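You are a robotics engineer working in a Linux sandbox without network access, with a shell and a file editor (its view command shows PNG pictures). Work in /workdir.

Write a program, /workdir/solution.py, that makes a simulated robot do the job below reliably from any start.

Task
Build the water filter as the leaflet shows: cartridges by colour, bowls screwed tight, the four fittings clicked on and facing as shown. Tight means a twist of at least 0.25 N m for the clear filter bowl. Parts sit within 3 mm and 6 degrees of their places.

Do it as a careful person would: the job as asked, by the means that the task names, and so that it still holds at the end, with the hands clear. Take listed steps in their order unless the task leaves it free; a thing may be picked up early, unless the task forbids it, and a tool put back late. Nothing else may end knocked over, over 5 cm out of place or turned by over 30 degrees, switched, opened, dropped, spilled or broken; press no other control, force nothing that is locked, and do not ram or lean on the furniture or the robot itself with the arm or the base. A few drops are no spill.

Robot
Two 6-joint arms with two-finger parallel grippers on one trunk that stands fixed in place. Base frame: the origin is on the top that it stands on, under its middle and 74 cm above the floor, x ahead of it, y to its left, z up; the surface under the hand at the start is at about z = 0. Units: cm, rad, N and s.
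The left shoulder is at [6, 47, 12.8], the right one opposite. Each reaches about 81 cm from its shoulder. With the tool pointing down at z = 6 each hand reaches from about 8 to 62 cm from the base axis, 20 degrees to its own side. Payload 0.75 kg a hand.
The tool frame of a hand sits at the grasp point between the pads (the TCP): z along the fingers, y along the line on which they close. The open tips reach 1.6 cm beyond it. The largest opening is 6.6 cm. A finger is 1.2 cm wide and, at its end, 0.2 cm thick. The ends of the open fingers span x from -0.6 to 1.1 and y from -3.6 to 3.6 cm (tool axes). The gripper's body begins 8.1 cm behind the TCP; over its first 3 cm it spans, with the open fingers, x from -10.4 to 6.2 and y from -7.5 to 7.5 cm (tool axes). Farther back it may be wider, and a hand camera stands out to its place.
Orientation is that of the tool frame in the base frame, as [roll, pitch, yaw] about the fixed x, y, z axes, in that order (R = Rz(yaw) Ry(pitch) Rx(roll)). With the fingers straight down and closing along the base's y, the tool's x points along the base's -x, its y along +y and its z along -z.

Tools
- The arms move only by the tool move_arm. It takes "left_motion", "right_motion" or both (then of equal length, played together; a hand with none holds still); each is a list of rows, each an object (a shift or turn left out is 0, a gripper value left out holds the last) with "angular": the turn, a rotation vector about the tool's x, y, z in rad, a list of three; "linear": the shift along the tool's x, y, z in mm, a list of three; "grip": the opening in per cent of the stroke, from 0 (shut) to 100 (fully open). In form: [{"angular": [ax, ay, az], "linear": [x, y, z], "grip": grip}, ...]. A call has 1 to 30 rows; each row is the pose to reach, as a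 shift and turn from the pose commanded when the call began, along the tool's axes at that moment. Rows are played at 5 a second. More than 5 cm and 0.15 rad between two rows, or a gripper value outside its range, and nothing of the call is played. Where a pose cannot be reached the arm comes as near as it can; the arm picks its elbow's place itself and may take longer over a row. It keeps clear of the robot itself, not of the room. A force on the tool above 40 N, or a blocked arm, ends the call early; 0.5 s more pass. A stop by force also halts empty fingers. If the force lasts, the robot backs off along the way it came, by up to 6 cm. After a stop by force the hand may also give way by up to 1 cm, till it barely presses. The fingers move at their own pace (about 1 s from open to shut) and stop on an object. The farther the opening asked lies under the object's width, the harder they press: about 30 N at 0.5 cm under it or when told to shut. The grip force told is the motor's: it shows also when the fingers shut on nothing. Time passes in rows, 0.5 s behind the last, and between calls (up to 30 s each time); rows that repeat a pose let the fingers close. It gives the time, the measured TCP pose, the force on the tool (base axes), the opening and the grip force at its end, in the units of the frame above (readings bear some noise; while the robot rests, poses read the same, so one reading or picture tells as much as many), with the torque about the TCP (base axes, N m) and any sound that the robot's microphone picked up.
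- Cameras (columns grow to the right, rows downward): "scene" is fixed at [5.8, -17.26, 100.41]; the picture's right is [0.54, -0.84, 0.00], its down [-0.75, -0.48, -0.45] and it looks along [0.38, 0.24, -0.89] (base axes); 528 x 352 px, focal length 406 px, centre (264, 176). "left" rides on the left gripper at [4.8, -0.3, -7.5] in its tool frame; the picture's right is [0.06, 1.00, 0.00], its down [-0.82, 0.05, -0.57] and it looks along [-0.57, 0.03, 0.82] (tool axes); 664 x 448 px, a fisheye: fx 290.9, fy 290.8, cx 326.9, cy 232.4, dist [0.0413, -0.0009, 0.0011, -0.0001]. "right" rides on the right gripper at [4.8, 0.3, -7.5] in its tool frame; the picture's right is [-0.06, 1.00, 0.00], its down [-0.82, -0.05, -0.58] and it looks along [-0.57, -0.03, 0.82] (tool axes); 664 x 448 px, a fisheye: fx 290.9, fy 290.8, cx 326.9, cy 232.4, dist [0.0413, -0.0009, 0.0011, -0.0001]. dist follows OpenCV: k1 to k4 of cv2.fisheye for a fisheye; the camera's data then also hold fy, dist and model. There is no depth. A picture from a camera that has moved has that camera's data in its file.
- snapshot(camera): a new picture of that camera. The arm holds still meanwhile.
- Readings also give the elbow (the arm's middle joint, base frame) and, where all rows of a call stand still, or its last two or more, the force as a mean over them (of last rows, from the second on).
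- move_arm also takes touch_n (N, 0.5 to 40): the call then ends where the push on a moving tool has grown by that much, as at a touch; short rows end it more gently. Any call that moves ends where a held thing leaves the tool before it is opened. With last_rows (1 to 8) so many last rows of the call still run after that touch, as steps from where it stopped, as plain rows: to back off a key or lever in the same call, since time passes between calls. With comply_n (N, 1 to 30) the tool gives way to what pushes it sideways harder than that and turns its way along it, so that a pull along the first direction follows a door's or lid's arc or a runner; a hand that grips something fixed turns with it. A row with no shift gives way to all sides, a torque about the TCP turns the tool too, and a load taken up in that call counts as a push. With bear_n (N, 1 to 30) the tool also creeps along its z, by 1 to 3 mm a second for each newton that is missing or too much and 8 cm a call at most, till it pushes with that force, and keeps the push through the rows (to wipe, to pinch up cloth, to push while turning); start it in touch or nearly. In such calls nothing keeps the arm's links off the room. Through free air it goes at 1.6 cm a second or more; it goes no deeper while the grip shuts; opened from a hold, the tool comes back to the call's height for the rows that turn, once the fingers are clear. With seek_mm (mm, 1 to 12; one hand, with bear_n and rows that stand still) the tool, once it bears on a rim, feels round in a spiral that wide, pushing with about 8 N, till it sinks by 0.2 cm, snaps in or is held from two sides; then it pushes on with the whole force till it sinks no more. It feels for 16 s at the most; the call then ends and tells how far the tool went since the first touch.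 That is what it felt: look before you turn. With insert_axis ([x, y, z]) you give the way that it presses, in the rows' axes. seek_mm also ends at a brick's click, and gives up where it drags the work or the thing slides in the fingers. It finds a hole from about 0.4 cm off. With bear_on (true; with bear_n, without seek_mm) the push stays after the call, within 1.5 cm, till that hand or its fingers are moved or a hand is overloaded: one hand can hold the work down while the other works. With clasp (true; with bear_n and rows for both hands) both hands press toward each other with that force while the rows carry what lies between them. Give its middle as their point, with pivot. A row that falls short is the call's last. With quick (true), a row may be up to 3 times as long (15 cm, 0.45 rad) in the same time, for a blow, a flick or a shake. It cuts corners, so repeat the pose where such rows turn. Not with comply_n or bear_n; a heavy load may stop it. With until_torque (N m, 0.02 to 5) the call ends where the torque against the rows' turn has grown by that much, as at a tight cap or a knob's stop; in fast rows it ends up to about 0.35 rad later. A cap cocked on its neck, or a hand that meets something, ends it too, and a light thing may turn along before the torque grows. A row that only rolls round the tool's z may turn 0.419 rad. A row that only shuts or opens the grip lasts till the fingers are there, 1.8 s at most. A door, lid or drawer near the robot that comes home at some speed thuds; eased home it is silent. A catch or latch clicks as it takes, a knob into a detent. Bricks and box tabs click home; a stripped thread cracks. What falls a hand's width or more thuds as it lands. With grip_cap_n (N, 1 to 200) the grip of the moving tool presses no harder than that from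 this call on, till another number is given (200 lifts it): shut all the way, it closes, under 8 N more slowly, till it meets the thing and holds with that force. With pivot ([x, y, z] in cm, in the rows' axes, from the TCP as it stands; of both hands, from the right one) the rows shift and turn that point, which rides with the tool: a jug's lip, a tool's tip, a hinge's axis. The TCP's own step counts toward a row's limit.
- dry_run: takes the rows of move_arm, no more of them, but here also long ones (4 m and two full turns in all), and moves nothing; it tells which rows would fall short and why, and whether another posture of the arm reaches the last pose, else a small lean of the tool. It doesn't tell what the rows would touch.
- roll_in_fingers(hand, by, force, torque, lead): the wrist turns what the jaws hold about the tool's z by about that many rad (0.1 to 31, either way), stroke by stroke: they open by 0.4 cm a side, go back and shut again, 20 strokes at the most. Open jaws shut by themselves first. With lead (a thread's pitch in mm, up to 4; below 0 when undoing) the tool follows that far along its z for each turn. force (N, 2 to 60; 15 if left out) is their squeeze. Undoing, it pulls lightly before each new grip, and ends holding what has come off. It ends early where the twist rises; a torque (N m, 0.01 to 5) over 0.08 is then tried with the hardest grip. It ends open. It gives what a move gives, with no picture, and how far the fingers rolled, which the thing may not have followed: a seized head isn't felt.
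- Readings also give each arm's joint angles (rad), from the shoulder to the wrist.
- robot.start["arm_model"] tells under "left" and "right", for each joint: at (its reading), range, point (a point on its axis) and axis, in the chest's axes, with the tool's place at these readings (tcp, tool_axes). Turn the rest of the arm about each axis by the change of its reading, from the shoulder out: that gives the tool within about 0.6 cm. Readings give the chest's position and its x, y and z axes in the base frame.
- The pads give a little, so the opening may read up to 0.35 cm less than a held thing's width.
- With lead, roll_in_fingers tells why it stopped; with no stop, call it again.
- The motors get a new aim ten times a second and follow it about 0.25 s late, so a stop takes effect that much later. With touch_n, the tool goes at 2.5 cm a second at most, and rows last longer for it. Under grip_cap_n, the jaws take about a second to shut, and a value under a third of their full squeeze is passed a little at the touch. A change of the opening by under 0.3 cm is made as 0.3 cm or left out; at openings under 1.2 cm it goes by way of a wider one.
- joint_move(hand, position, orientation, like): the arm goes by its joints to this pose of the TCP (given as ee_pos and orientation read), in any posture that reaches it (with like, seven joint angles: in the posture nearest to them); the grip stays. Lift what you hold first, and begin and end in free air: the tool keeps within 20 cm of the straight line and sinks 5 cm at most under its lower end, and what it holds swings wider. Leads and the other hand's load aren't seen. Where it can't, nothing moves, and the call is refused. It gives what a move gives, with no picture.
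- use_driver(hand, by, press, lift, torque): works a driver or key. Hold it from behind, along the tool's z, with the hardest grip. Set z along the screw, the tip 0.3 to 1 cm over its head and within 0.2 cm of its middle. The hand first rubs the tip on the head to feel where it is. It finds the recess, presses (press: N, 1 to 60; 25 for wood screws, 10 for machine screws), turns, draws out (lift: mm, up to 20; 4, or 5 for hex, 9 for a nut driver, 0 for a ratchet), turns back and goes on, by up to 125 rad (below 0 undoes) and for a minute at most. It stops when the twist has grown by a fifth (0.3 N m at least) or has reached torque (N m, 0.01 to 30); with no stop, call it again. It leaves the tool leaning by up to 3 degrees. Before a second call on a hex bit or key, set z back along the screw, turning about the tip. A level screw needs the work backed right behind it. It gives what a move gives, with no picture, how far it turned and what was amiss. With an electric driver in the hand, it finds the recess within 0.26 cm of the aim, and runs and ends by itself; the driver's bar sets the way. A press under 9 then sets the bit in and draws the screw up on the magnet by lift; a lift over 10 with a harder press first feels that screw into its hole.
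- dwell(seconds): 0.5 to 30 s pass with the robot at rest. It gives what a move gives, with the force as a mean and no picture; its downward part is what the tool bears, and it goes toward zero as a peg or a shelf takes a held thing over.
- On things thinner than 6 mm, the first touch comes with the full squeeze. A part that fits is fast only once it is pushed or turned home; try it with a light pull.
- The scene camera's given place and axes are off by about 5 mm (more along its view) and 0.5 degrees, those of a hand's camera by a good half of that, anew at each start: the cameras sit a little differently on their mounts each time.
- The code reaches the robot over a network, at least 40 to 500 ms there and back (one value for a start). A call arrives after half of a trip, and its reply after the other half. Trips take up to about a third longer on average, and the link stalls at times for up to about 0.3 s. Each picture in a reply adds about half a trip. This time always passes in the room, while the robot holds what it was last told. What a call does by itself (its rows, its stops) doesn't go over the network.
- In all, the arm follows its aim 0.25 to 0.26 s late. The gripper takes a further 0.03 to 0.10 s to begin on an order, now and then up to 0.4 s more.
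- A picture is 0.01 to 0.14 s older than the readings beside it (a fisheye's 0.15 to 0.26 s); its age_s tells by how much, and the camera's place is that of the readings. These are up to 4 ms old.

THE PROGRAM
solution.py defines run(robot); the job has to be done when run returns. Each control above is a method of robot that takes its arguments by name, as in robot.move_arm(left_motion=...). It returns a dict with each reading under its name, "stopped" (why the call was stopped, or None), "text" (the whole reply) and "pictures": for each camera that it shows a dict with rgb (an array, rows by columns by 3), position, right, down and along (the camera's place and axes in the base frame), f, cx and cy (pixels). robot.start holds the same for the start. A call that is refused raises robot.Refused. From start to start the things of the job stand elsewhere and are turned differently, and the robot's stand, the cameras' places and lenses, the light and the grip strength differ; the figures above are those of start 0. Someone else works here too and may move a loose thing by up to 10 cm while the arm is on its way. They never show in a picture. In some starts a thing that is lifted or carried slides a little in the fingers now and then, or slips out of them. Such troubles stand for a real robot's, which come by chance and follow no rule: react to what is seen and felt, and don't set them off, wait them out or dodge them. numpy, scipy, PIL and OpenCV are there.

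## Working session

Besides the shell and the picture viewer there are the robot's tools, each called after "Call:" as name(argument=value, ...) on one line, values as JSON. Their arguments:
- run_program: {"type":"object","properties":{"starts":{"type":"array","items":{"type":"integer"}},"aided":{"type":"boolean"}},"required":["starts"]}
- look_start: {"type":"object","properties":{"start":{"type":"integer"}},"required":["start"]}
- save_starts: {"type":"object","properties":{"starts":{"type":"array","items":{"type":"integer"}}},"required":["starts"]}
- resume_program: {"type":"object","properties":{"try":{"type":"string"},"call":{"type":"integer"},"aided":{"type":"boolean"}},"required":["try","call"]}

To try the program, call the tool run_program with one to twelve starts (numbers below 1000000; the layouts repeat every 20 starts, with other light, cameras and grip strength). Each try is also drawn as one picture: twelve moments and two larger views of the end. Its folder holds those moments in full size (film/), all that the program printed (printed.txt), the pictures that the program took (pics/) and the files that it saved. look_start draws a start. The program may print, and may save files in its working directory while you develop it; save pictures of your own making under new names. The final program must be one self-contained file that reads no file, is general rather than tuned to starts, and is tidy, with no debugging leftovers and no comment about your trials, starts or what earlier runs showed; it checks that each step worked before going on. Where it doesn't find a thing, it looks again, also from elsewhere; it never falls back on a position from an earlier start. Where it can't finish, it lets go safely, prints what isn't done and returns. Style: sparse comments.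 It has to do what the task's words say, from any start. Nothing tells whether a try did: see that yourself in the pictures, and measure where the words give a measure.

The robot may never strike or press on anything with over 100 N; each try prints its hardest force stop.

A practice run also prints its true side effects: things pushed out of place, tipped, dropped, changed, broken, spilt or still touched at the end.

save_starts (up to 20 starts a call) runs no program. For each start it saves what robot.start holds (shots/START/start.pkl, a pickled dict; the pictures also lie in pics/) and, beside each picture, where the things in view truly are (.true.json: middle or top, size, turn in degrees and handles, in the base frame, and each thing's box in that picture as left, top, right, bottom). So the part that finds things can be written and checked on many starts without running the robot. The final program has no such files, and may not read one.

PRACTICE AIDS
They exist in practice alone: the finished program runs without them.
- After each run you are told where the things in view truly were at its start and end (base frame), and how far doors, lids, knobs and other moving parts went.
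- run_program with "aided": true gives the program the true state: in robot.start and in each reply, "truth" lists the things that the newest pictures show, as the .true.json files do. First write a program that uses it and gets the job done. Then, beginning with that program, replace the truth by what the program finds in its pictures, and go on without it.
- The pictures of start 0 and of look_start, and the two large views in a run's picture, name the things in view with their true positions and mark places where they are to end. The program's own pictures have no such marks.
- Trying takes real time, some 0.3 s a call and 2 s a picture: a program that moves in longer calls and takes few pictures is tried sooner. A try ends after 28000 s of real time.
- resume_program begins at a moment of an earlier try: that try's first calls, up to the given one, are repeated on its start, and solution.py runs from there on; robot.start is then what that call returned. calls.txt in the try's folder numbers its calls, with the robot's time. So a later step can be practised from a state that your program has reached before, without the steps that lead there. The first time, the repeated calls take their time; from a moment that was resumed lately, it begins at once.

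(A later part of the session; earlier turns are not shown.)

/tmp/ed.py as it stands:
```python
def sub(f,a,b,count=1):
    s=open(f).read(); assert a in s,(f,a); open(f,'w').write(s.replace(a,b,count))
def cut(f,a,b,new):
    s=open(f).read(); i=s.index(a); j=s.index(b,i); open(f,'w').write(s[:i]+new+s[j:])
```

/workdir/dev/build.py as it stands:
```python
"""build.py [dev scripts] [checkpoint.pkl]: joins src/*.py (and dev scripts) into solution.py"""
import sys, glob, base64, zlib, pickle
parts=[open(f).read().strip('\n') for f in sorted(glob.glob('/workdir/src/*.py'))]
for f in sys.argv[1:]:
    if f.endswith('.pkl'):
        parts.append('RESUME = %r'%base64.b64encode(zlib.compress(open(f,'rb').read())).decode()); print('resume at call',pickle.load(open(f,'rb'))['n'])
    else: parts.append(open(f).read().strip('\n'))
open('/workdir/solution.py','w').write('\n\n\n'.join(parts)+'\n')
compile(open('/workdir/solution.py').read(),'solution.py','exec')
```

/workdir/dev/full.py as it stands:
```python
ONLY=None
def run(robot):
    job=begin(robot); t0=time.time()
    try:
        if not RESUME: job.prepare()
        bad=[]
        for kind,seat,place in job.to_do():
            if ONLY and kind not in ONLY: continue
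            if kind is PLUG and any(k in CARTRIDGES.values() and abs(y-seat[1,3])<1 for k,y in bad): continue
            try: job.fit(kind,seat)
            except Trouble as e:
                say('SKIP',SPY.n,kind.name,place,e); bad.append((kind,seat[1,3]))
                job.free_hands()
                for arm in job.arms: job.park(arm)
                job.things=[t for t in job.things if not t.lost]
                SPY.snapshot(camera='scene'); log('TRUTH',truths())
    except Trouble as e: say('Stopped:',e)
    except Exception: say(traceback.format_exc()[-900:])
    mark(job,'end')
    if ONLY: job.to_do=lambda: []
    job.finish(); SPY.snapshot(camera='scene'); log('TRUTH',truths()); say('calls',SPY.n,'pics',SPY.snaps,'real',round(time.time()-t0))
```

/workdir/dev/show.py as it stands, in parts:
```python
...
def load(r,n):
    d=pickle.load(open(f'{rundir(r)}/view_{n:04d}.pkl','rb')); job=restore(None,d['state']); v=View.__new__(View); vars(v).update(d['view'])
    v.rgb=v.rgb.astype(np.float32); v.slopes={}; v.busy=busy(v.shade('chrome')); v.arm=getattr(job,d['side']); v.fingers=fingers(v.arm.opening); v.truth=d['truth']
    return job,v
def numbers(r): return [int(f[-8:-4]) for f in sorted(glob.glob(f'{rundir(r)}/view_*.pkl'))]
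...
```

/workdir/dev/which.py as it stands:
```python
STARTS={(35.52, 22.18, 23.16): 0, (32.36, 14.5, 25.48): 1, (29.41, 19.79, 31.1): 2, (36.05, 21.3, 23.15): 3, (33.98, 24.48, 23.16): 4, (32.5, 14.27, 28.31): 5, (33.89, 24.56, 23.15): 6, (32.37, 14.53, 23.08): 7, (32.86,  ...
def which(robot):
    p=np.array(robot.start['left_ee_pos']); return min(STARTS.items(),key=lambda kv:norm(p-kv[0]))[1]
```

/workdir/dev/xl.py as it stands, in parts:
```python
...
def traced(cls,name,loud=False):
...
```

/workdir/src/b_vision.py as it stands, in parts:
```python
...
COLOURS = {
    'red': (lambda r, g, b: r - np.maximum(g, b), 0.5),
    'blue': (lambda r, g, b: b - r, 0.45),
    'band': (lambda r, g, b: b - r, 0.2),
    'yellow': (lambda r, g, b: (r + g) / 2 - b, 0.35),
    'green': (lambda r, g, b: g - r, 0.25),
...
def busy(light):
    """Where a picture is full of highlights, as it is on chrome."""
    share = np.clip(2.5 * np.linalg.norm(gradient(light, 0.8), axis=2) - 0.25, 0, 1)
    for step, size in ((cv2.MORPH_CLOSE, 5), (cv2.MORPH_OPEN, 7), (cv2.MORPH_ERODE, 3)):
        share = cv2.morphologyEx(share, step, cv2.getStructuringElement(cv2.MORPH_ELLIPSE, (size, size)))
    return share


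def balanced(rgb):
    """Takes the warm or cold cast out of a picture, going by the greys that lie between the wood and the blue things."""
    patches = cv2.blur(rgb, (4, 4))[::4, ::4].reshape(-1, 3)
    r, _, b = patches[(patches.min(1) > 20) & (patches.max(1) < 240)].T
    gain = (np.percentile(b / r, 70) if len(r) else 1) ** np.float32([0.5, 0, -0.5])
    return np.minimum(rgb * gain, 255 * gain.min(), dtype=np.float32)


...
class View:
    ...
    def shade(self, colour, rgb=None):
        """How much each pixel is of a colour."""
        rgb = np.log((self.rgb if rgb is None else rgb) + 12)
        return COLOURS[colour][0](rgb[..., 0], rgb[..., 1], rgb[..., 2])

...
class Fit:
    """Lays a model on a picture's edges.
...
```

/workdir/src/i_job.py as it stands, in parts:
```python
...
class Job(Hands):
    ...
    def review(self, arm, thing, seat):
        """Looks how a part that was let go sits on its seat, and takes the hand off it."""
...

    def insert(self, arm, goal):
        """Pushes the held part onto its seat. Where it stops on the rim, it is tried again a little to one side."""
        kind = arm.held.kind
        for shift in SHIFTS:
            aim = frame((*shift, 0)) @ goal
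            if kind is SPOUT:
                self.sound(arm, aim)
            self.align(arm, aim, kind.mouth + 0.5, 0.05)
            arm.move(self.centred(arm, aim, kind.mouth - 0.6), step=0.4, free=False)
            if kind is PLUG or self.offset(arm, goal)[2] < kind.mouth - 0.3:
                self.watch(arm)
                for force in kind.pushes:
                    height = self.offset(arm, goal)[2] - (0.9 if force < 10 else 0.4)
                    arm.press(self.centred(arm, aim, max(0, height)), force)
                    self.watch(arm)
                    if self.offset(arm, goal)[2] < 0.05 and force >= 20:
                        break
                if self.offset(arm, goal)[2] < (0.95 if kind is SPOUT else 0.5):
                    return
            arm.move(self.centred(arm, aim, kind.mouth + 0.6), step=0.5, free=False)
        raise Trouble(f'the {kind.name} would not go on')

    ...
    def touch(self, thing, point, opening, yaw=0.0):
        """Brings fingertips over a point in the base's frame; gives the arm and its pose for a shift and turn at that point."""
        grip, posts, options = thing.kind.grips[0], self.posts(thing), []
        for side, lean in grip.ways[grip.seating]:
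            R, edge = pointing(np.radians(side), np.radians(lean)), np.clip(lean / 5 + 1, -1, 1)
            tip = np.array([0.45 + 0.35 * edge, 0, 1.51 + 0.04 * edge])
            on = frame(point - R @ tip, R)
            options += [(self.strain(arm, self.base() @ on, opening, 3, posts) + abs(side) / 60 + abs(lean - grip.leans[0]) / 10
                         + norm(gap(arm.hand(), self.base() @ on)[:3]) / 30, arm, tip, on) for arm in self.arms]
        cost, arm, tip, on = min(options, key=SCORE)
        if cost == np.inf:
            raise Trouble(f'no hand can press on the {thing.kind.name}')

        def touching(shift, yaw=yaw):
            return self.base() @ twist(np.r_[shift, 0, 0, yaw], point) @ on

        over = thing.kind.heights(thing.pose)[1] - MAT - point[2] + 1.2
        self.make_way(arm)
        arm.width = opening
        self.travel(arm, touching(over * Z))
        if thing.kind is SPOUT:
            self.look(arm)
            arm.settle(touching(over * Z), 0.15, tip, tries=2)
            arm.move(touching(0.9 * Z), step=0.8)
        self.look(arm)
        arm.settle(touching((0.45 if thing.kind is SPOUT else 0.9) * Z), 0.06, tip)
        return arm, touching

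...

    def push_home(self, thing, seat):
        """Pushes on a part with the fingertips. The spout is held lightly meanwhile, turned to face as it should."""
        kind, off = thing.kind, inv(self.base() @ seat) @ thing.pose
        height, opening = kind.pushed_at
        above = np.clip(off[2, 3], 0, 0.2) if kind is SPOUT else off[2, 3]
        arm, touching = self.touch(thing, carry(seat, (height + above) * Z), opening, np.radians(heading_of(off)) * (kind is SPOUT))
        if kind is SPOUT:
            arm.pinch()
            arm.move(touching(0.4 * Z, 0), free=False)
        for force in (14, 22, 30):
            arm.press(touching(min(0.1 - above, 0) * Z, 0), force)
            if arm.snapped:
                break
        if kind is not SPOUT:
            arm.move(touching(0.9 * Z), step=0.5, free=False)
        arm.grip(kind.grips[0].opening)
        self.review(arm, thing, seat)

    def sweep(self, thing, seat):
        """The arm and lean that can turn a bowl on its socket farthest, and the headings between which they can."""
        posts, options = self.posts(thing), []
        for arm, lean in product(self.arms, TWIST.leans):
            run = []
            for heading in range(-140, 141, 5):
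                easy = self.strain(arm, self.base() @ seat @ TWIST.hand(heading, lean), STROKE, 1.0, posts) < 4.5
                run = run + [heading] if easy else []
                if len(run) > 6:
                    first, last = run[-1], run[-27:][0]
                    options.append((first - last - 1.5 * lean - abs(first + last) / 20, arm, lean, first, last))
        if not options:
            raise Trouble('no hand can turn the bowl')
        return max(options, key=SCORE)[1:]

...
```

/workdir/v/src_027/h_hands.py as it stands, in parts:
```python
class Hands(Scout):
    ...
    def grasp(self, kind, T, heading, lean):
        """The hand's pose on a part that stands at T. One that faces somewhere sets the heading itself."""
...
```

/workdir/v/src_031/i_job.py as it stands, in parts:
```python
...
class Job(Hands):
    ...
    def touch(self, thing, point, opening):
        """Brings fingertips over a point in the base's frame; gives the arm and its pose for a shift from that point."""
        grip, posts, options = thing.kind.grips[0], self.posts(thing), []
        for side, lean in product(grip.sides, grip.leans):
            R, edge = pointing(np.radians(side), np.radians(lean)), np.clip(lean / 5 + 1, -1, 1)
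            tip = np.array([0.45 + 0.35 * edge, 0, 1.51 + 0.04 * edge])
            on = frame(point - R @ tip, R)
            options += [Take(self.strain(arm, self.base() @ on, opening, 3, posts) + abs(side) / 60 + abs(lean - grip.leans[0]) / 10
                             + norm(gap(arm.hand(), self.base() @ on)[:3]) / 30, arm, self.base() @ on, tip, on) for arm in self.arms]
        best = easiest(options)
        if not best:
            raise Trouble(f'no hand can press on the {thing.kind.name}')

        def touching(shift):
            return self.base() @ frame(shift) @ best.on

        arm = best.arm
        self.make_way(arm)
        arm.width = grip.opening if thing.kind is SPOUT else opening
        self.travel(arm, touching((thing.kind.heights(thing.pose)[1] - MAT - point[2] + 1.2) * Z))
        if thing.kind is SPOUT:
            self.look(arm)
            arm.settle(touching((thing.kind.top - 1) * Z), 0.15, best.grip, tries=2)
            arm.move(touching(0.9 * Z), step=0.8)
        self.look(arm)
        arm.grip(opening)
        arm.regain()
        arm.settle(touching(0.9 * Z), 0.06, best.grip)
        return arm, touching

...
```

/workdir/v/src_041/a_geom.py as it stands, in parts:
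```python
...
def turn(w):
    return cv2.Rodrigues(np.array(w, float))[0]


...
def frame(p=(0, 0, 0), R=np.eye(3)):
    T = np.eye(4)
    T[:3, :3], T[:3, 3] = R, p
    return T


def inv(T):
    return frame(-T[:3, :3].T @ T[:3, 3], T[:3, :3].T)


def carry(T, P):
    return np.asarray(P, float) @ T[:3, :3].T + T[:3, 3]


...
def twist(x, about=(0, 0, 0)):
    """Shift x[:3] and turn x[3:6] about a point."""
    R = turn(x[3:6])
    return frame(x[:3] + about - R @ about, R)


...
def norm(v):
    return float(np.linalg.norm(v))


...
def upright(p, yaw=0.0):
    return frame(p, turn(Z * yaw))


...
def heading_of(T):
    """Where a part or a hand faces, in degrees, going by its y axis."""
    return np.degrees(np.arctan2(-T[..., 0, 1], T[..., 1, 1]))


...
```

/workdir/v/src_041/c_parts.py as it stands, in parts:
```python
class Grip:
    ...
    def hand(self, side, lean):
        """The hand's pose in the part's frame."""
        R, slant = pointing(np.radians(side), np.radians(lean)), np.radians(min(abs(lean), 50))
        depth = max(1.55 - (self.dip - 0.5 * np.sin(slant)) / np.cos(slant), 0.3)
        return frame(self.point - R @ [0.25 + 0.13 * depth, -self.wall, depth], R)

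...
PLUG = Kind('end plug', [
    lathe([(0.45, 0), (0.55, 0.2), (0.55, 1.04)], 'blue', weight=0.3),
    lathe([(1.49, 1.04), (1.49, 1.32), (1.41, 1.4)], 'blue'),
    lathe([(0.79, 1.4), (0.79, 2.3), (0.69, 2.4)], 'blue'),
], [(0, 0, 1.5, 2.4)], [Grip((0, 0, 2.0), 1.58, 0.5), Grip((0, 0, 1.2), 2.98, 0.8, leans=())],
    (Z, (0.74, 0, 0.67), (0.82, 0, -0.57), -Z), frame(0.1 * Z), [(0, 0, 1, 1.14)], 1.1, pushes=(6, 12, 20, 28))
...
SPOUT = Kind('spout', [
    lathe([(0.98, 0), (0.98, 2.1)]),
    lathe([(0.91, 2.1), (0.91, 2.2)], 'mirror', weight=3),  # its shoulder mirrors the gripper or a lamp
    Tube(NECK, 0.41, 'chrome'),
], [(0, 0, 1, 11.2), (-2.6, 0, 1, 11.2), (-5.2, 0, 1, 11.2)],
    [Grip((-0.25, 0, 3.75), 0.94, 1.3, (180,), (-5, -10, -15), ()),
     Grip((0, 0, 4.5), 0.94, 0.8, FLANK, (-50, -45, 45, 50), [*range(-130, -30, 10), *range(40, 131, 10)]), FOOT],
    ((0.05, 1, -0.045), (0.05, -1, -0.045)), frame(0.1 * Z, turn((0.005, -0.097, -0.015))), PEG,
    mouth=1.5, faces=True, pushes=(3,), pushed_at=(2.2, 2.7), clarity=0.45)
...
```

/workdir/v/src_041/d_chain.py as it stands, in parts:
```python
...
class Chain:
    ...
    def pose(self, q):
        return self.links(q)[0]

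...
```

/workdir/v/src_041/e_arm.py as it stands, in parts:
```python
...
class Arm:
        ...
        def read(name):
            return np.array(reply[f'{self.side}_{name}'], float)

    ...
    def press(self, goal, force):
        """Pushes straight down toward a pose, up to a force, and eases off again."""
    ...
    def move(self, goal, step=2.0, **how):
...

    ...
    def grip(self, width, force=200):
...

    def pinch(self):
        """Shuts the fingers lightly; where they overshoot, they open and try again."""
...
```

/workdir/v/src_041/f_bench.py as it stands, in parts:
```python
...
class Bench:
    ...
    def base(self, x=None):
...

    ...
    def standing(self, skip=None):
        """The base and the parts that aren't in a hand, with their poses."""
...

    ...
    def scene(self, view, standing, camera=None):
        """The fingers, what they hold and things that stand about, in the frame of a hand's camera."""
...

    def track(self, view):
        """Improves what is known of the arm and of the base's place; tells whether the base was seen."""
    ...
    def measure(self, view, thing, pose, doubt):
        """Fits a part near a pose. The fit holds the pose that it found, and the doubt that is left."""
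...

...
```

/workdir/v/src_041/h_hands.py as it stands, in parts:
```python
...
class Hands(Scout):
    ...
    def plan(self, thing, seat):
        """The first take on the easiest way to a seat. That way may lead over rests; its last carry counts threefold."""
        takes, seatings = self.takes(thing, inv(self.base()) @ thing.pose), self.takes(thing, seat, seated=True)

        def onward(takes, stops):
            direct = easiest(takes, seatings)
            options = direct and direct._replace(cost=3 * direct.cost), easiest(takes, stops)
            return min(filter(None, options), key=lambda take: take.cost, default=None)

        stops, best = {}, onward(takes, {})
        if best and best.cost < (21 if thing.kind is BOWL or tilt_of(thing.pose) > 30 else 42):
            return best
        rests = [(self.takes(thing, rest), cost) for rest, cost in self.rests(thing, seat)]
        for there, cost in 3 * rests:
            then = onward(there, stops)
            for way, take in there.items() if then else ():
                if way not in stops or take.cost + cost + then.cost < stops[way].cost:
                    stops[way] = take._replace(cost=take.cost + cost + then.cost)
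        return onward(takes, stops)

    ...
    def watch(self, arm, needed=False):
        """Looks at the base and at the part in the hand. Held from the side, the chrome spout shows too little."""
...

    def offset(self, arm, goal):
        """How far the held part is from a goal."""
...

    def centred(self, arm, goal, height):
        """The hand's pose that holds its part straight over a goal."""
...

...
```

```bash
cd /workdir; awk '/PLACE end plug/{p=1} /REVIEW end plug/{p=0; n++; print "--"; if(n>=3) exit} p' runs/031_start12/log.txt | grep -E "PLACE|press|offset|held|--" | cut -c1-170 | head -70
```

```text
261 PLACE end plug[30.07 14.53  1.12]t0h2 <5.5 left g1 lean 50 side 0 hand h-48 l50 goal [ 2.4  -8.6   9.42]t0h-50>
   held [30.25 14.68  3.65]t1h2 hold [1.89 0.04 2.75] lean 49.2 truth ('blue end plug', [30.9, 14.3, 4.9], -88.0, 0)
   held [ 37.87 -11.95  12.34]t1h-48 hold [1.91 0.04 2.71] lean 49.6 truth ('blue end plug', [38.4, -12.3, 13.5], -138.0, 1)
276 offset (left [ 2.4  -8.6   9.42]t0h-50) -> [-0.13  0.08  1.92]
   held [ 38.   -12.07  11.06]t0h-48 hold [1.91 0.04 2.71] lean 49.5 truth ('blue end plug', [38.5, -12.4, 12.3], -138.0, 0)
281 offset (left [ 2.4  -8.6   9.42]t0h-50) -> [-0.01 -0.06  0.64]
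282 press ([ 37.45 -11.4   13.63]t130h-48 6) -> True
   held [ 37.96 -12.    10.43]t1h-48 hold [1.88 0.04 2.76] lean 48.0 truth ('blue end plug', [38.4, -12.3, 11.6], -138.0, 0)
283 offset (left [ 2.4  -8.6   9.42]t0h-50) -> [-0.04  0.    0.01]
283 offset (left [ 2.4  -8.6   9.42]t0h-50) -> [-0.04  0.    0.01]
284 press ([ 37.48 -11.4   13.66]t132h-48 12) -> True
   held [ 37.98 -12.05  10.4 ]t1h-48 hold [1.84 0.04 2.8 ] lean 46.7 truth ('blue end plug', [38.4, -12.4, 11.6], -138.0, 0)
285 offset (left [ 2.4  -8.6   9.42]t0h-50) -> [-0.02 -0.04 -0.02]
285 offset (left [ 2.4  -8.6   9.42]t0h-50) -> [-0.02 -0.04 -0.02]
286 press ([ 37.48 -11.43  13.67]t133h-48 20) -> True
   held [ 38.   -12.04  10.4 ]t1h-49 hold [1.77 0.02 2.84] lean 45.1 truth ('blue end plug', [38.4, -12.4, 11.6], -139.0, 0)
287 offset (left [ 2.4  -8.6   9.42]t0h-50) -> [-0.01 -0.04 -0.02]
287 offset (left [ 2.4  -8.6   9.42]t0h-50) -> [-0.01 -0.04 -0.02]
--
290 PLACE end plug[29.88 22.03  1.08]t0h2 <3.4 left g1 lean 30 side 0 hand h-38 l30 goal [2.4  0.   9.42]t0h-40>
   held [29.99 22.28  3.61]t0h2 hold [1.43 0.03 3.01] lean 30.2 truth ('blue end plug', [30.7, 21.9, 4.8], -89.0, 1)
   held [37.78 -3.19 12.6 ]t1h-38 hold [1.45 0.03 2.99] lean 30.7 truth ('blue end plug', [38.3, -3.6, 13.8], -128.0, 1)
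306 offset (left [2.4  0.   9.42]t0h-40) -> [0.08 0.22 2.18]
   held [37.78 -3.27 12.05]t0h-38 hold [1.45 0.04 2.98] lean 30.5 truth ('blue end plug', [38.3, -3.6, 13.3], -128.0, 1)
309 offset (left [2.4  0.   9.42]t0h-40) -> [0.08 0.12 1.63]
   held [37.71 -3.39 11.07]t0h-38 hold [1.45 0.04 2.97] lean 30.7 truth ('blue end plug', [38.2, -3.8, 12.3], -128.0, 0)
314 offset (left [2.4  0.   9.42]t0h-40) -> [0.02 0.01 0.65]
315 press ([37.49 -3.24 13.72]t149h-38 6) -> True
   held [37.71 -3.42 10.63]t1h-39 hold [1.41 0.04 3.02] lean 29.7 truth ('blue end plug', [38.2, -3.8, 11.8], -128.0, 1)
316 offset (left [2.4  0.   9.42]t0h-40) -> [ 0.02 -0.03  0.21]
316 offset (left [2.4  0.   9.42]t0h-40) -> [ 0.02 -0.03  0.21]
317 press ([37.48 -3.23 13.74]t150h-38 12) -> True
   held [37.7  -3.41 10.4 ]t0h-38 hold [1.42 0.04 3.  ] lean 29.8 truth ('blue end plug', [38.2, -3.8, 11.6], -128.0, 0)
318 offset (left [2.4  0.   9.42]t0h-40) -> [ 0.01 -0.   -0.02]
318 offset (left [2.4  0.   9.42]t0h-40) -> [ 0.01 -0.   -0.02]
319 press ([37.48 -3.25 13.73]t150h-38 20) -> True
   held [37.67 -3.34 10.41]t1h-38 hold [1.4  0.02 3.  ] lean 29.3 truth ('blue end plug', [38.2, -3.7, 11.6], -128.0, 1)
320 offset (left [2.4  0.   9.42]t0h-40) -> [-0.02  0.05 -0.01]
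320 offset (left [2.4  0.   9.42]t0h-40) -> [-0.02  0.05 -0.01]
--
323 PLACE end plug[29.64 29.58  1.12]t0h2 <1.3 left g1 lean 15 side 0 hand h-8 l15 goal [2.4  8.6  9.42]t0h-10>
   held [29.77 29.85  3.59]t1h2 hold [0.87 0.02 3.09] lean 13.9 truth ('blue end plug', [30.5, 29.5, 4.8], -89.0, 1)
   held [37.34  5.08 12.76]t2h-8 hold [0.94 0.01 3.04] lean 15.6 truth ('blue end plug', [38.0, 4.7, 13.9], -77.0, 2)
339 offset (left [2.4  8.6  9.42]t0h-10) -> [-0.07 -0.11  2.34]
   held [37.36  5.21 12.03]t1h-8 hold [0.95 0.   3.04] lean 16.0 truth ('blue end plug', [38.0, 4.8, 13.2], -77.0, 1)
342 offset (left [2.4  8.6  9.42]t0h-10) -> [-0.03  0.01  1.61]
   held [37.41  5.21 11.06]t0h-8 hold [0.94 0.02 3.06] lean 15.8 truth ('blue end plug', [38.0, 4.8, 12.3], -77.0, 1)
344 offset (left [2.4  8.6  9.42]t0h-10) -> [0.01 0.   0.64]
345 press ([37.47  5.19 13.62]t164h-9 6) -> True
   held [37.39  5.22 10.4 ]t0h-8 hold [0.93 0.02 3.07] lean 15.7 truth ('blue end plug', [38.0, 4.8, 11.6], -77.0, 0)
346 offset (left [2.4  8.6  9.42]t0h-10) -> [ 0.    0.01 -0.02]
346 offset (left [2.4  8.6  9.42]t0h-10) -> [ 0.    0.01 -0.02]
347 press ([37.45  5.19 13.62]t164h-9 12) -> True
   held [37.39  5.21 10.4 ]t0h-8 hold [0.92 0.02 3.07] lean 15.5 truth ('blue end plug', [38.0, 4.8, 11.6], -77.0, 0)
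348 offset (left [2.4  8.6  9.42]t0h-10) -> [-0.    0.01 -0.02]
348 offset (left [2.4  8.6  9.42]t0h-10) -> [-0.    0.01 -0.02]
349 press ([37.45  5.19 13.62]t164h-9 20) -> True
   held [37.37  5.23 10.4 ]t0h-8 hold [0.92 0.02 3.05] lean 15.4 truth ('blue end plug', [38.0, 4.8, 11.6], -77.0, 0)
350 offset (left [2.4  8.6  9.42]t0h-10) -> [-0.01  0.02 -0.02]
350 offset (left [2.4  8.6  9.42]t0h-10) -> [-0.01  0.02 -0.02]
--
```

```bash
cd /workdir; for s in 15 19 9; do awk '/PLACE end plug/{p=1} /REVIEW end plug/{print; p=0; n++; print "--"; if(n>=3) exit} p' runs/031_start$s/log.txt | grep -E "PLACE|offset|held|--|move_arm 13|REVIEW" | uniq | cut -c1-150 | sed -E 's/\(.blue end plug.,//' | awk '/move_arm 13/{q=1} /PLACE/{print; q=0} q'; done | head -120
```

```text
245 PLACE end plug[29.64 15.06  1.08]t0h4 <5.5 left g1 lean 50 side -0 hand h-47 l50 goal [ 2.4  -8.6   9.42]t0h-50>
  # 274 [16.1s 445] move_arm 13  [36.44, -12.26, 14.86] F [2.5, -4.2, 1.4] T [0.0, -0.08, 0.09] o 1.44 32.6  
   held [ 37.67 -11.94  10.87]t1h-47 hold [1.86 0.03 2.71] lean 48.9 truth  [37.9, -12.2, 12.1], -135.0, 0)
275 offset (left [ 2.4  -8.6   9.42]t0h-50) -> [0.02 0.02 0.45]
  # 276 [16.2s 449] move_arm 13  [36.47, -12.24, 14.61] F [1.5, -0.3, -1.2] T [-0.3, -0.17, -0.17] o 1.44 33.0  
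   held [ 37.63 -11.87  10.63]t0h-47 hold [1.86 0.02 2.7 ] lean 49.2 truth  [37.9, -12.2, 11.8], -135.0, 1)
277 offset (left [ 2.4  -8.6   9.42]t0h-50) -> [-0.01  0.07  0.21]
  # 278 [17.5s 452] move_arm 13  [36.36, -12.16, 14.43] F [-2.1, 6.8, -3.4] T [-0.1, -0.13, -0.17] o 1.44 32.9  
   held [ 37.66 -11.94  10.47]t4h-47 hold [1.7  0.01 2.83] lean 45.4 truth  [37.9, -12.1, 11.7], -134.0, 3)
279 offset (left [ 2.4  -8.6   9.42]t0h-50) -> [0.02 0.01 0.05]
282 REVIEW end plug [-0.01  0.06  0.06] tilt 2.7 yaw -0.2 truth  [37.9, -12.1, 11.7], -134.0, 3) base [34.8  -3.48  3.01] [('water fi
--
282 PLACE end plug[29.12 22.58  1.07]t0h4 <3.3 left g1 lean 30 side -0 hand h-37 l30 goal [2.4  0.   9.42]t0h-40>
  # 310 [17.3s 497] move_arm 13  [36.7, -4.25, 14.59] F [3.8, -7.6, 4.6] T [0.27, 0.25, 0.08] o 1.44 32.8  
   held [37.21 -3.39 10.6 ]t1h-37 hold [ 1.44 -0.02  2.98] lean 29.6 truth  [37.5, -3.7, 11.8], -128.0, 2)
311 offset (left [2.4  0.   9.42]t0h-40) -> [-0.01 -0.02  0.18]
  # 312 [17.2s 500] move_arm 13  [36.75, -4.26, 14.39] F [1.6, -3.1, -0.5] T [0.13, -0.09, 0.04] o 1.44 33.4  
   held [37.18 -3.37 10.4 ]t0h-37 hold [ 1.44 -0.02  2.97] lean 29.9 truth  [37.5, -3.7, 11.6], -128.0, 2)
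313 offset (left [2.4  0.   9.42]t0h-40) -> [-0.02 -0.01 -0.02]
  # 314 [18.0s 504] move_arm 13  [36.56, -4.02, 14.44] F [-4.8, 10.6, -8.2] T [-0.34, -0.15, -0.11] o 1.44 33.0  
   held [37.   -3.19 10.47]t1h-37 hold [ 1.42 -0.04  2.96] lean 29.0 truth  [37.4, -3.5, 11.7], -128.0, 2)
315 offset (left [2.4  0.   9.42]t0h-40) -> [-0.18  0.16  0.05]
318 REVIEW end plug [-0.16  0.19  0.04] tilt 2.2 yaw -0.0 truth  [37.3, -3.5, 11.7], -128.0, 2) base [34.81 -3.48  2.98] [('water fil
--
318 PLACE end plug[28.61 29.97  1.07]t0h4 <1.2 left g1 lean 10 side 0 hand h-17 l10 goal [2.4  8.6  9.42]t0h-20>
  # 340 [14.2s 544] move_arm 13  [37.03, 4.22, 14.18] F [0.1, 0.9, -2.7] T [-0.27, -0.13, -0.04] o 1.44 33.5  
   held [36.77  5.19 10.6 ]t0h-17 hold [0.76 0.04 3.06] lean 10.2 truth  [37.2, 4.9, 11.8], -109.0, 1)
341 offset (left [2.4  8.6  9.42]t0h-20) -> [ 0.01 -0.01  0.18]
  # 342 [16.3s 548] move_arm 13  [37.01, 4.26, 14.12] F [-5.4, 8.3, -5.4] T [-0.34, -0.19, -0.03] o 1.44 32.9  
   held [36.77  5.23 10.53]t0h-17 hold [0.75 0.04 3.07] lean 10.1 truth  [37.2, 4.9, 11.7], -109.0, 1)
343 offset (left [2.4  8.6  9.42]t0h-20) -> [0.01 0.02 0.11]
  # 344 [14.1s 551] move_arm 13  [37.03, 4.25, 13.98] F [6.1, -10.0, 4.6] T [0.4, 0.2, 0.06] o 1.44 32.3  
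   held [36.77  5.24 10.4 ]t1h-17 hold [0.76 0.06 3.06] lean 10.8 truth  [37.2, 4.9, 11.6], -109.0, 0)
345 offset (left [2.4  8.6  9.42]t0h-20) -> [-0.    0.03 -0.02]
348 REVIEW end plug [-0.01 -0.   -0.03] tilt 1.0 yaw -0.5 truth  [37.2, 4.9, 11.6], -109.0, 0) base [34.82 -3.5   2.99] [('water filt
--
218 PLACE end plug[36.93 16.55  1.12]t0h-1 <6.3 left g1 lean 50 side -0 hand h-51 l50 goal [ 2.4  -8.6   9.42]t0h-50>
  # 240 [15.2s 409] move_arm 13  [42.66, -10.35, 14.02] F [4.9, -8.2, 0.4] T [-0.28, -0.22, -0.03] o 1.46 30.2  
   held [ 43.65 -10.56  10.61]t1h-51 hold [1.87 0.   2.63] lean 48.2 truth  [43.5, -10.8, 11.8], -139.0, 1)
241 offset (left [ 2.4  -8.6   9.42]t0h-50) -> [-0.02  0.04  0.19]
  # 242 [17.1s 413] move_arm 13  [42.68, -10.44, 13.84] F [1.2, -0.7, -1.6] T [-0.24, 0.01, -0.11] o 1.46 30.1  
   held [ 43.75 -10.66  10.36]t1h-51 hold [1.83 0.01 2.7 ] lean 47.1 truth  [43.6, -10.8, 11.6], -139.0, 0)
243 offset (left [ 2.4  -8.6   9.42]t0h-50) -> [ 0.08 -0.06 -0.06]
  # 244 [20.4s 416] move_arm 13  [42.58, -10.24, 13.82] F [-7.1, 10.1, -5.8] T [-0.23, -0.23, -0.04] o 1.43 29.7  
   held [ 43.61 -10.48  10.41]t2h-51 hold [1.72 0.01 2.72] lean 44.7 truth  [43.4, -10.7, 11.6], -139.0, 2)
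245 offset (left [ 2.4  -8.6   9.42]t0h-50) -> [-0.07  0.11 -0.01]
248 REVIEW end plug [-0.05  0.09 -0.01] tilt 2.0 yaw -0.3 truth  [43.4, -10.7, 11.6], -139.0, 2) base [41.4  -1.95 -0.84] [('water fi
--
248 PLACE end plug[37.08 24.05  1.07]t0h-1 <3.9 left g1 lean 35 side 0 hand h-41 l35 goal [2.4  0.   9.42]t0h-40>
  # 269 [19.6s 455] move_arm 13  [43.1, -2.16, 14.36] F [-1.2, 1.2, 0.1] T [-0.01, -0.1, -0.02] o 1.46 29.5  
   held [43.81 -1.99 10.8 ]t1h-41 hold [ 1.53 -0.    2.9 ] lean 35.1 truth  [43.8, -2.2, 12.0], -131.0, 0)
270 offset (left [2.4  0.   9.42]t0h-40) -> [0.05 0.01 0.38]
  # 271 [17.9s 459] move_arm 13  [43.05, -2.17, 14.09] F [-3.6, 4.6, -1.9] T [-0.2, -0.28, -0.01] o 1.46 30.3  
   held [43.79 -1.97 10.56]t0h-41 hold [ 1.53 -0.01  2.9 ] lean 35.4 truth  [43.8, -2.2, 11.8], -131.0, 0)
272 offset (left [2.4  0.   9.42]t0h-40) -> [0.03 0.03 0.14]
  # 273 [18.2s 463] move_arm 13  [42.97, -2.07, 13.92] F [-9.4, 13.7, -7.3] T [-0.16, -0.09, -0.09] o 1.46 29.8  
   held [43.71 -1.89 10.42]t0h-41 hold [ 1.49 -0.02  2.88] lean 34.6 truth  [43.7, -2.2, 11.6], -131.0, 1)
274 offset (left [2.4  0.   9.42]t0h-40) -> [-0.06  0.09 -0.  ]
277 REVIEW end plug [ 0.01  0.07 -0.02] tilt 1.0 yaw 0.5 truth  [43.7, -2.2, 11.6], -131.0, 1) base [41.36 -1.94 -0.74] [('water filt
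--
277 PLACE end plug[37.13 31.52  1.08]t0h-1 <2.0 left g1 lean 20 side 0 hand h-21 l20 goal [2.4  8.6  9.42]t0h-20>
  # 303 [15.7s 505] move_arm 13  [43.45, 6.08, 13.97] F [8.8, -12.1, 7.8] T [0.25, 0.16, 0.08] o 1.46 30.4  
   held [43.95  6.57 10.67]t1h-21 hold [0.88 0.01 2.99] lean 19.8 truth  [44.0, 6.2, 11.8], -112.0, 2)
304 offset (left [2.4  8.6  9.42]t0h-20) -> [ 0.1  -0.04  0.25]
  # 305 [15.7s 509] move_arm 13  [43.38, 6.13, 13.76] F [0.7, -0.2, -2.2] T [-0.09, -0.22, -0.05] o 1.46 30.1  
   held [43.84  6.66 10.45]t0h-21 hold [0.89 0.02 2.99] lean 20.3 truth  [43.9, 6.3, 11.6], -112.0, 0)
306 offset (left [2.4  8.6  9.42]t0h-20) -> [-0.01  0.03  0.03]
  # 307 [15.8s 512] move_arm 13  [43.27, 6.31, 13.8] F [-7.6, 7.5, -6.3] T [-0.15, -0.1, -0.02] o 1.46 30.2  
   held [43.74  6.79 10.47]t1h-21 hold [0.86 0.02 3.01] lean 19.8 truth  [43.8, 6.5, 11.7], -112.0, 2)
308 offset (left [2.4  8.6  9.42]t0h-20) -> [-0.12  0.16  0.05]
311 REVIEW end plug [-0.09  0.13  0.05] tilt 1.6 yaw 0.2 truth  [43.8, 6.5, 11.7], -112.0, 2) base [41.35 -1.95 -0.72] [('water filte
--
305 PLACE end plug[26.87 19.13  1.1 ]t0h1 <4.0 left g1 lean 35 side 0 hand h-50 l35 goal [ 2.4  -8.6   9.42]t0h-50>
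  # 330 [16.1s 541] move_arm 13  [33.7, -7.41, 13.91] F [3.1, -5.0, -0.7] T [-0.19, 0.04, -0.06] o 1.44 32.9  
   held [33.68 -8.1  10.63]t0h-50 hold [1.56 0.02 2.95] lean 35.2 truth  [34.0, -8.1, 11.8], -140.0, 0)
331 offset (left [ 2.4  -8.6   9.42]t0h-50) -> [ 0.02 -0.01  0.21]
  # 332 [14.3s 544] move_arm 13  [33.68, -7.41, 13.69] F [3.4, -7.0, 1.6] T [0.34, 0.01, 0.03] o 1.44 33.3  
   held [33.67 -8.1  10.4 ]t0h-49 hold [1.55 0.03 2.95] lean 35.4 truth  [34.0, -8.1, 11.6], -140.0, 0)
333 offset (left [ 2.4  -8.6   9.42]t0h-50) -> [ 0.02 -0.   -0.02]
  # 334 [14.8s 548] move_arm 13  [33.55, -7.21, 13.72] F [-5.8, 11.9, -8.1] T [-0.33, -0.14, -0.07] o 1.44 32.6  
   held [33.57 -7.95 10.43]t1h-49 hold [1.51 0.03 2.98] lean 34.2 truth  [33.9, -7.9, 11.6], -140.0, 1)
335 offset (left [ 2.4  -8.6   9.42]t0h-50) -> [-0.07  0.12  0.01]
338 REVIEW end plug [-0.04  0.12  0.02] tilt 1.6 yaw -0.2 truth  [33.9, -7.9, 11.7], -140.0, 1) base [31.18  0.49  0.5 ] [('water fil
--
338 PLACE end plug[26.79 26.62  1.05]t0h1 <1.9 left g1 lean 15 side -0 hand h-39 l15 goal [2.4  0.   9.42]t0h-40>
  # 365 [14.3s 590] move_arm 13  [33.84, 0.62, 13.89] F [3.3, -5.9, 4.0] T [0.24, 0.19, 0.04] o 1.44 33.0  
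   held [33.62  0.45 10.64]t0h-40 hold [0.9  0.01 3.04] lean 14.8 truth  [33.9, 0.4, 11.9], -129.0, 0)
366 offset (left [2.4  0.   9.42]t0h-40) -> [ 0.05 -0.07  0.22]
  # 367 [15.7s 593] move_arm 13  [33.75, 0.73, 13.67] F [-3.4, 6.2, -6.3] T [-0.23, -0.13, -0.06] o 1.44 32.8  
   held [33.54  0.53 10.42]t0h-40 hold [0.89 0.01 3.04] lean 14.6 truth  [33.8, 0.5, 11.6], -129.0, 0)
368 offset (left [2.4  0.   9.42]t0h-40) -> [-0.02  0.01 -0.  ]
  # 369 [16.3s 597] move_arm 13  [33.78, 0.68, 13.65] F [-1.7, 3.5, -3.7] T [-0.3, -0.11, -0.02] o 1.44 33.3  
   held [33.58  0.51 10.4 ]t0h-39 hold [0.88 0.   3.03] lean 14.3 truth  [33.8, 0.5, 11.6], -129.0, 0)
370 offset (left [2.4  0.   9.42]t0h-40) -> [ 0.01 -0.02 -0.02]
373 REVIEW end plug [-0.01 -0.01 -0.01] tilt 0.4 yaw 0.2 truth  [33.8, 0.5, 11.6], -129.0, 0) base [31.18  0.51  0.51] [('water filte
--
373 PLACE end plug[26.66 34.11  1.06]t0h1 <0.3 left g1 lean 5 side 0 hand h1 l5 goal [2.4  8.6  9.42]t0h-0>
  # 397 [13.4s 636] move_arm 13  [33.79, 9.18, 13.8] F [2.6, -2.4, -1.2] T [-0.25, -0.14, -0.01] o 1.44 32.5  
   held [33.45  9.1  10.74]t1h0 hold [0.59 0.01 2.95] lean 5.4 truth  [33.7, 9.1, 11.8], -90.0, 1)
398 offset (left [2.4  8.6  9.42]t0h-0) -> [-0.06 -0.01  0.32]
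  # 399 [14.8s 639] move_arm 13  [33.84, 9.18, 13.77] F [-2.7, 4.1, -2.8] T [-0.04, -0.23, -0.09] o 1.44 32.7  
   held [33.46  9.1  10.71]t1h0 hold [0.59 0.   2.95] lean 5.1 truth  [33.7, 9.1, 11.8], -90.0, 1)
400 offset (left [2.4  8.6  9.42]t0h-0) -> [-0.05 -0.01  0.29]
  # 401 [14.7s 642] move_arm 13  [33.85, 9.15, 13.6] F [2.6, -3.5, 1.7] T [-0.15, 0.07, 0.02] o 1.44 33.1  
   held [33.53  9.07 10.38]t0h0 hold [ 0.54 -0.    3.12] lean 5.0 truth  [33.7, 9.1, 11.6], -90.0, 0)
402 offset (left [2.4  8.6  9.42]t0h-0) -> [ 0.02 -0.04 -0.04]
405 REVIEW end plug [ 0.01 -0.03 -0.01] tilt 0.3 yaw 0.1 truth  [33.7, 9.1, 11.6], -90.0, 0) base [31.18  0.48  0.49] [('water filter
--
```

```bash
cd /workdir; python3 - <<'E'
exec(open('/tmp/ed.py').read())
sub('src/b_vision.py',"'blue': (lambda r, g, b: b - r, 0.45)","'blue': (lambda r, g, b: b - r, 0.33)")
sub('src/h_hands.py',"> 30 else 42)","> 30 else 60)")
sub('src/i_job.py','''                for force in kind.pushes:
                    height = self.offset(arm, goal)[2] - (0.9 if force < 10 else 0.4)
                    arm.press(self.centred(arm, aim, max(0, height)), force)
                    self.watch(arm)
                    if self.offset(arm, goal)[2] < 0.05 and force >= 20:
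                        break
''','''                for force in kind.pushes:
                    height = self.offset(arm, goal)[2] - (0.9 if force < 10 else 0.4)
                    arm.press(self.centred(arm, aim, max(0.35 * (kind is SPOUT), height)), force)
                    self.watch(arm)
                    if kind is PLUG and force >= 20:
                        self.straighten(arm, goal)
                    if self.offset(arm, goal)[2] < 0.05 and force >= 20:
                        break
''')
sub('src/i_job.py','''    def insert(self, arm, goal):''','''    def straighten(self, arm, goal):
        """A hard push on a plug can leave its cartridge leaning; light ones to the side set it upright."""
        for share in (0.3, 0.7, 1.2):
            off = self.offset(arm, goal)
            if norm(off[:2]) > 0.09 and off[2] < 0.5:
                arm.press(self.centred(arm, frame(-share * off * [1, 1, 0]) @ goal, max(0, off[2] - 0.1)), 6)
                self.watch(arm)

    def insert(self, arm, goal):''')
cut('src/i_job.py','    def push_home(self, thing, seat):','    def sweep(self, thing, seat):','''    def face(self, thing, seat):
        """Turns the spout on its pin till it faces as it should; once clicked on, it turns no more."""
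        height, opening = thing.kind.pushed_at
        for within in (0.02, 0.028, 0.04):
            yaw = np.radians(heading_of(inv(self.base() @ seat) @ thing.pose))
            if abs(yaw) < within:
                break
            arm, _ = self.touch(thing, carry(seat, (height + 0.2) * Z), opening, yaw)
            arm.grip(0, 15)
            arm.move(twist(np.r_[0, 0, 0, 0, 0, -yaw], (self.base() @ seat)[:3, 3]) @ arm.hand(), free=False)
            arm.grip(opening)
            self.review(arm, thing, seat)

    def push_home(self, thing, seat):
        """Pushes on a part with the fingertips. The spout is held lightly meanwhile."""
        kind = thing.kind
        if kind is SPOUT:
            self.face(thing, seat)
        height, opening = kind.pushed_at
        above = (inv(self.base() @ seat) @ thing.pose)[2, 3]
        above = np.clip(above, 0, 0.2) if kind is SPOUT else above
        arm, touching = self.touch(thing, carry(seat, (height + above) * Z), opening)
        if kind is SPOUT:
            arm.pinch()
        for force in (14, 22, 30):
            arm.press(touching(min(0.1 - above, 0) * Z), force)
            if arm.snapped:
                break
        if kind is not SPOUT:
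            arm.move(touching(0.9 * Z), step=0.5, free=False)
        arm.grip(kind.grips[0].opening)
        self.review(arm, thing, seat)

''')
sub('src/i_job.py','''        def touching(shift, yaw=yaw):''','''        def touching(shift):''')
sub('src/i_job.py',"gives the arm and its pose for a shift and turn at that point.","gives the arm and its pose for a shift from that point.")
sub('src/c_parts.py',"turn((0.005, -0.097, -0.015))","turn((0.014, -0.097, -0.028))")
E
cat /tmp/ed.py; sed -n '/def face/,/def sweep/p' src/i_job.py | head -50
cat > /tmp/wb.py <<'E'
import sys; sys.path.insert(0,'/workdir/dev')
from show import *
import re,collections
res=collections.defaultdict(list); rng=np.random.default_rng(0)
for d in sorted(glob.glob('/workdir/runs/040_*')+glob.glob('/workdir/runs/038_*')):
    r=d.split('/')[-1]; N=numbers(r)
    for n in N[16::4]:
        out=[]
        for mode in range(3):
            job,v=load(r,n)
            if mode==2: v.rgb=np.minimum(255,v.rgb*np.float32([1.1,1,.9]))
            COLOURS['blue']=(COLOURS['blue'][0],0.33 if mode else 0.45)
            if mode: v.rgb=balanced(v.rgb); v.busy=busy(v.shade('chrome'))
            job.track(v); arm=v.arm; o={}
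            if arm.held:
                pieces, others = arm.grasp.pieces or arm.held.kind.sidelong, job.scene(v, job.standing())[:-1]
                f=Fit(v,pieces,lambda x: inv(arm.mount)@twist(x*.25*arm.grasp.play)@arm.hold,6,lambda T:others); o['held '+arm.held.kind.name]=f.share
            else:
                T=[t for t in job.things if t.seat is None and not t.lost]
                t=min(T,key=lambda t:norm(t.pose[:2,3]-arm.hand(v.q)[:2,3]))
                if norm(t.pose[:2,3]-arm.hand(v.q)[:2,3])<7: o[t.kind.name]=job.measure(v,t,t.pose,t.doubt+np.diag(np.r_[.4,.4,.08,.004,.004,.01]**2)).share
            out.append(o)
        for k in out[0]: res[k].append([o.get(k,np.nan) for o in out])
for k,a in sorted(res.items()): a=np.array(a); print(k,len(a),np.nanmean(a,0).round(2),'low',np.nanpercentile(a,15,axis=0).round(2),'worst change',np.nanmin(a[:,1]-a[:,0]).round(2))
E
time timeout 570 python3 /tmp/wb.py
```

```text
def sub(f,a,b,count=1):
    s=open(f).read(); assert a in s,(f,a); open(f,'w').write(s.replace(a,b,count))
def cut(f,a,b,new):
    s=open(f).read(); i=s.index(a); j=s.index(b,i); open(f,'w').write(s[:i]+new+s[j:])
    def face(self, thing, seat):
        """Turns the spout on its pin till it faces as it should; once clicked on, it turns no more."""
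        height, opening = thing.kind.pushed_at
        for within in (0.02, 0.028, 0.04):
            yaw = np.radians(heading_of(inv(self.base() @ seat) @ thing.pose))
            if abs(yaw) < within:
                break
            arm, _ = self.touch(thing, carry(seat, (height + 0.2) * Z), opening, yaw)
            arm.grip(0, 15)
            arm.move(twist(np.r_[0, 0, 0, 0, 0, -yaw], (self.base() @ seat)[:3, 3]) @ arm.hand(), free=False)
            arm.grip(opening)
            self.review(arm, thing, seat)

    def push_home(self, thing, seat):
        """Pushes on a part with the fingertips. The spout is held lightly meanwhile."""
        kind = thing.kind
        if kind is SPOUT:
            self.face(thing, seat)
        height, opening = kind.pushed_at
        above = (inv(self.base() @ seat) @ thing.pose)[2, 3]
        above = np.clip(above, 0, 0.2) if kind is SPOUT else above
        arm, touching = self.touch(thing, carry(seat, (height + above) * Z), opening)
        if kind is SPOUT:
            arm.pinch()
        for force in (14, 22, 30):
            arm.press(touching(min(0.1 - above, 0) * Z), force)
            if arm.snapped:
                break
        if kind is not SPOUT:
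            arm.move(touching(0.9 * Z), step=0.5, free=False)
        arm.grip(kind.grips[0].opening)
        self.review(arm, thing, seat)

    def sweep(self, thing, seat):Traceback (most recent call last):
  File "/tmp/wb.py", line 20, in <module>
    t=min(T,key=lambda t:norm(t.pose[:2,3]-arm.hand(v.q)[:2,3]))
ValueError: min() iterable argument is empty

real	0m0.686s
user	0m0.874s
sys	0m0.075s
```

```bash
cd /workdir; sed -i 's/^                t=min(T,key/                if not T: out.append(o); continue\n                t=min(T,key/' /tmp/wb.py; time timeout 570 python3 /tmp/wb.py
```

```text
black cartridge 1 [1. 1. 1.] low [1. 1. 1.] worst change 0.0
bowl 62 [0.68 0.72 0.71] low [0.4  0.41 0.41] worst change -0.19
end plug 3 [0.83 0.83 0.84] low [0.67 0.68 0.68] worst change -0.03
held bowl 47 [0.8  0.83 0.83] low [0.73 0.76 0.76] worst change -0.02
held seal ring 3 [0.96 0.96 0.96] low [0.92 0.92 0.92] worst change 0.0
held spout 57 [0.67 0.67 0.67] low [0.42 0.41 0.42] worst change -0.08
held yellow cartridge 4 [0.67 0.66 0.66] low [0.49 0.48 0.48] worst change -0.02
lever 27 [0.86 0.85 0.83] low [0.88 0.87 0.81] worst change -0.04
seal ring 7 [0.95 0.96 0.96] low [0.93 0.93 0.93] worst change 0.0
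spout 66 [0.6  0.59 0.58] low [0.45 0.44 0.43] worst change -0.27
yellow cartridge 1 [0.78 0.77 0.77] low [0.78 0.77 0.77] worst change -0.01
real	2m42.074s
user	4m41.193s
sys	0m0.751s
```

```bash
cd /workdir; cat > /tmp/plan.py <<'E'
CP=[(k,None) for k in range(3,9)]
SP=[(11,None),(15,None)]
PLAN={14:CP,15:CP,19:CP,0:CP,3:[(3,None),(5,None),(6,('drop',0.3,6)),(8,None)],4:[(4,None),(5,None),(7,None),(8,('drop',0.0,5))],5:SP,6:SP,7:SP,8:SP,9:SP,10:SP}
for _n in ('face','straighten'): traced(Job,_n)
E
cp solution.py v/solution_041.py; python3 dev/build.py dev/harness.py dev/xl.py dev/full.py dev/which.py dev/x_drop.py /tmp/plan.py; df -h . | tail -1
```

```text
/dev/vda        252G   19G   63G  24% /
```

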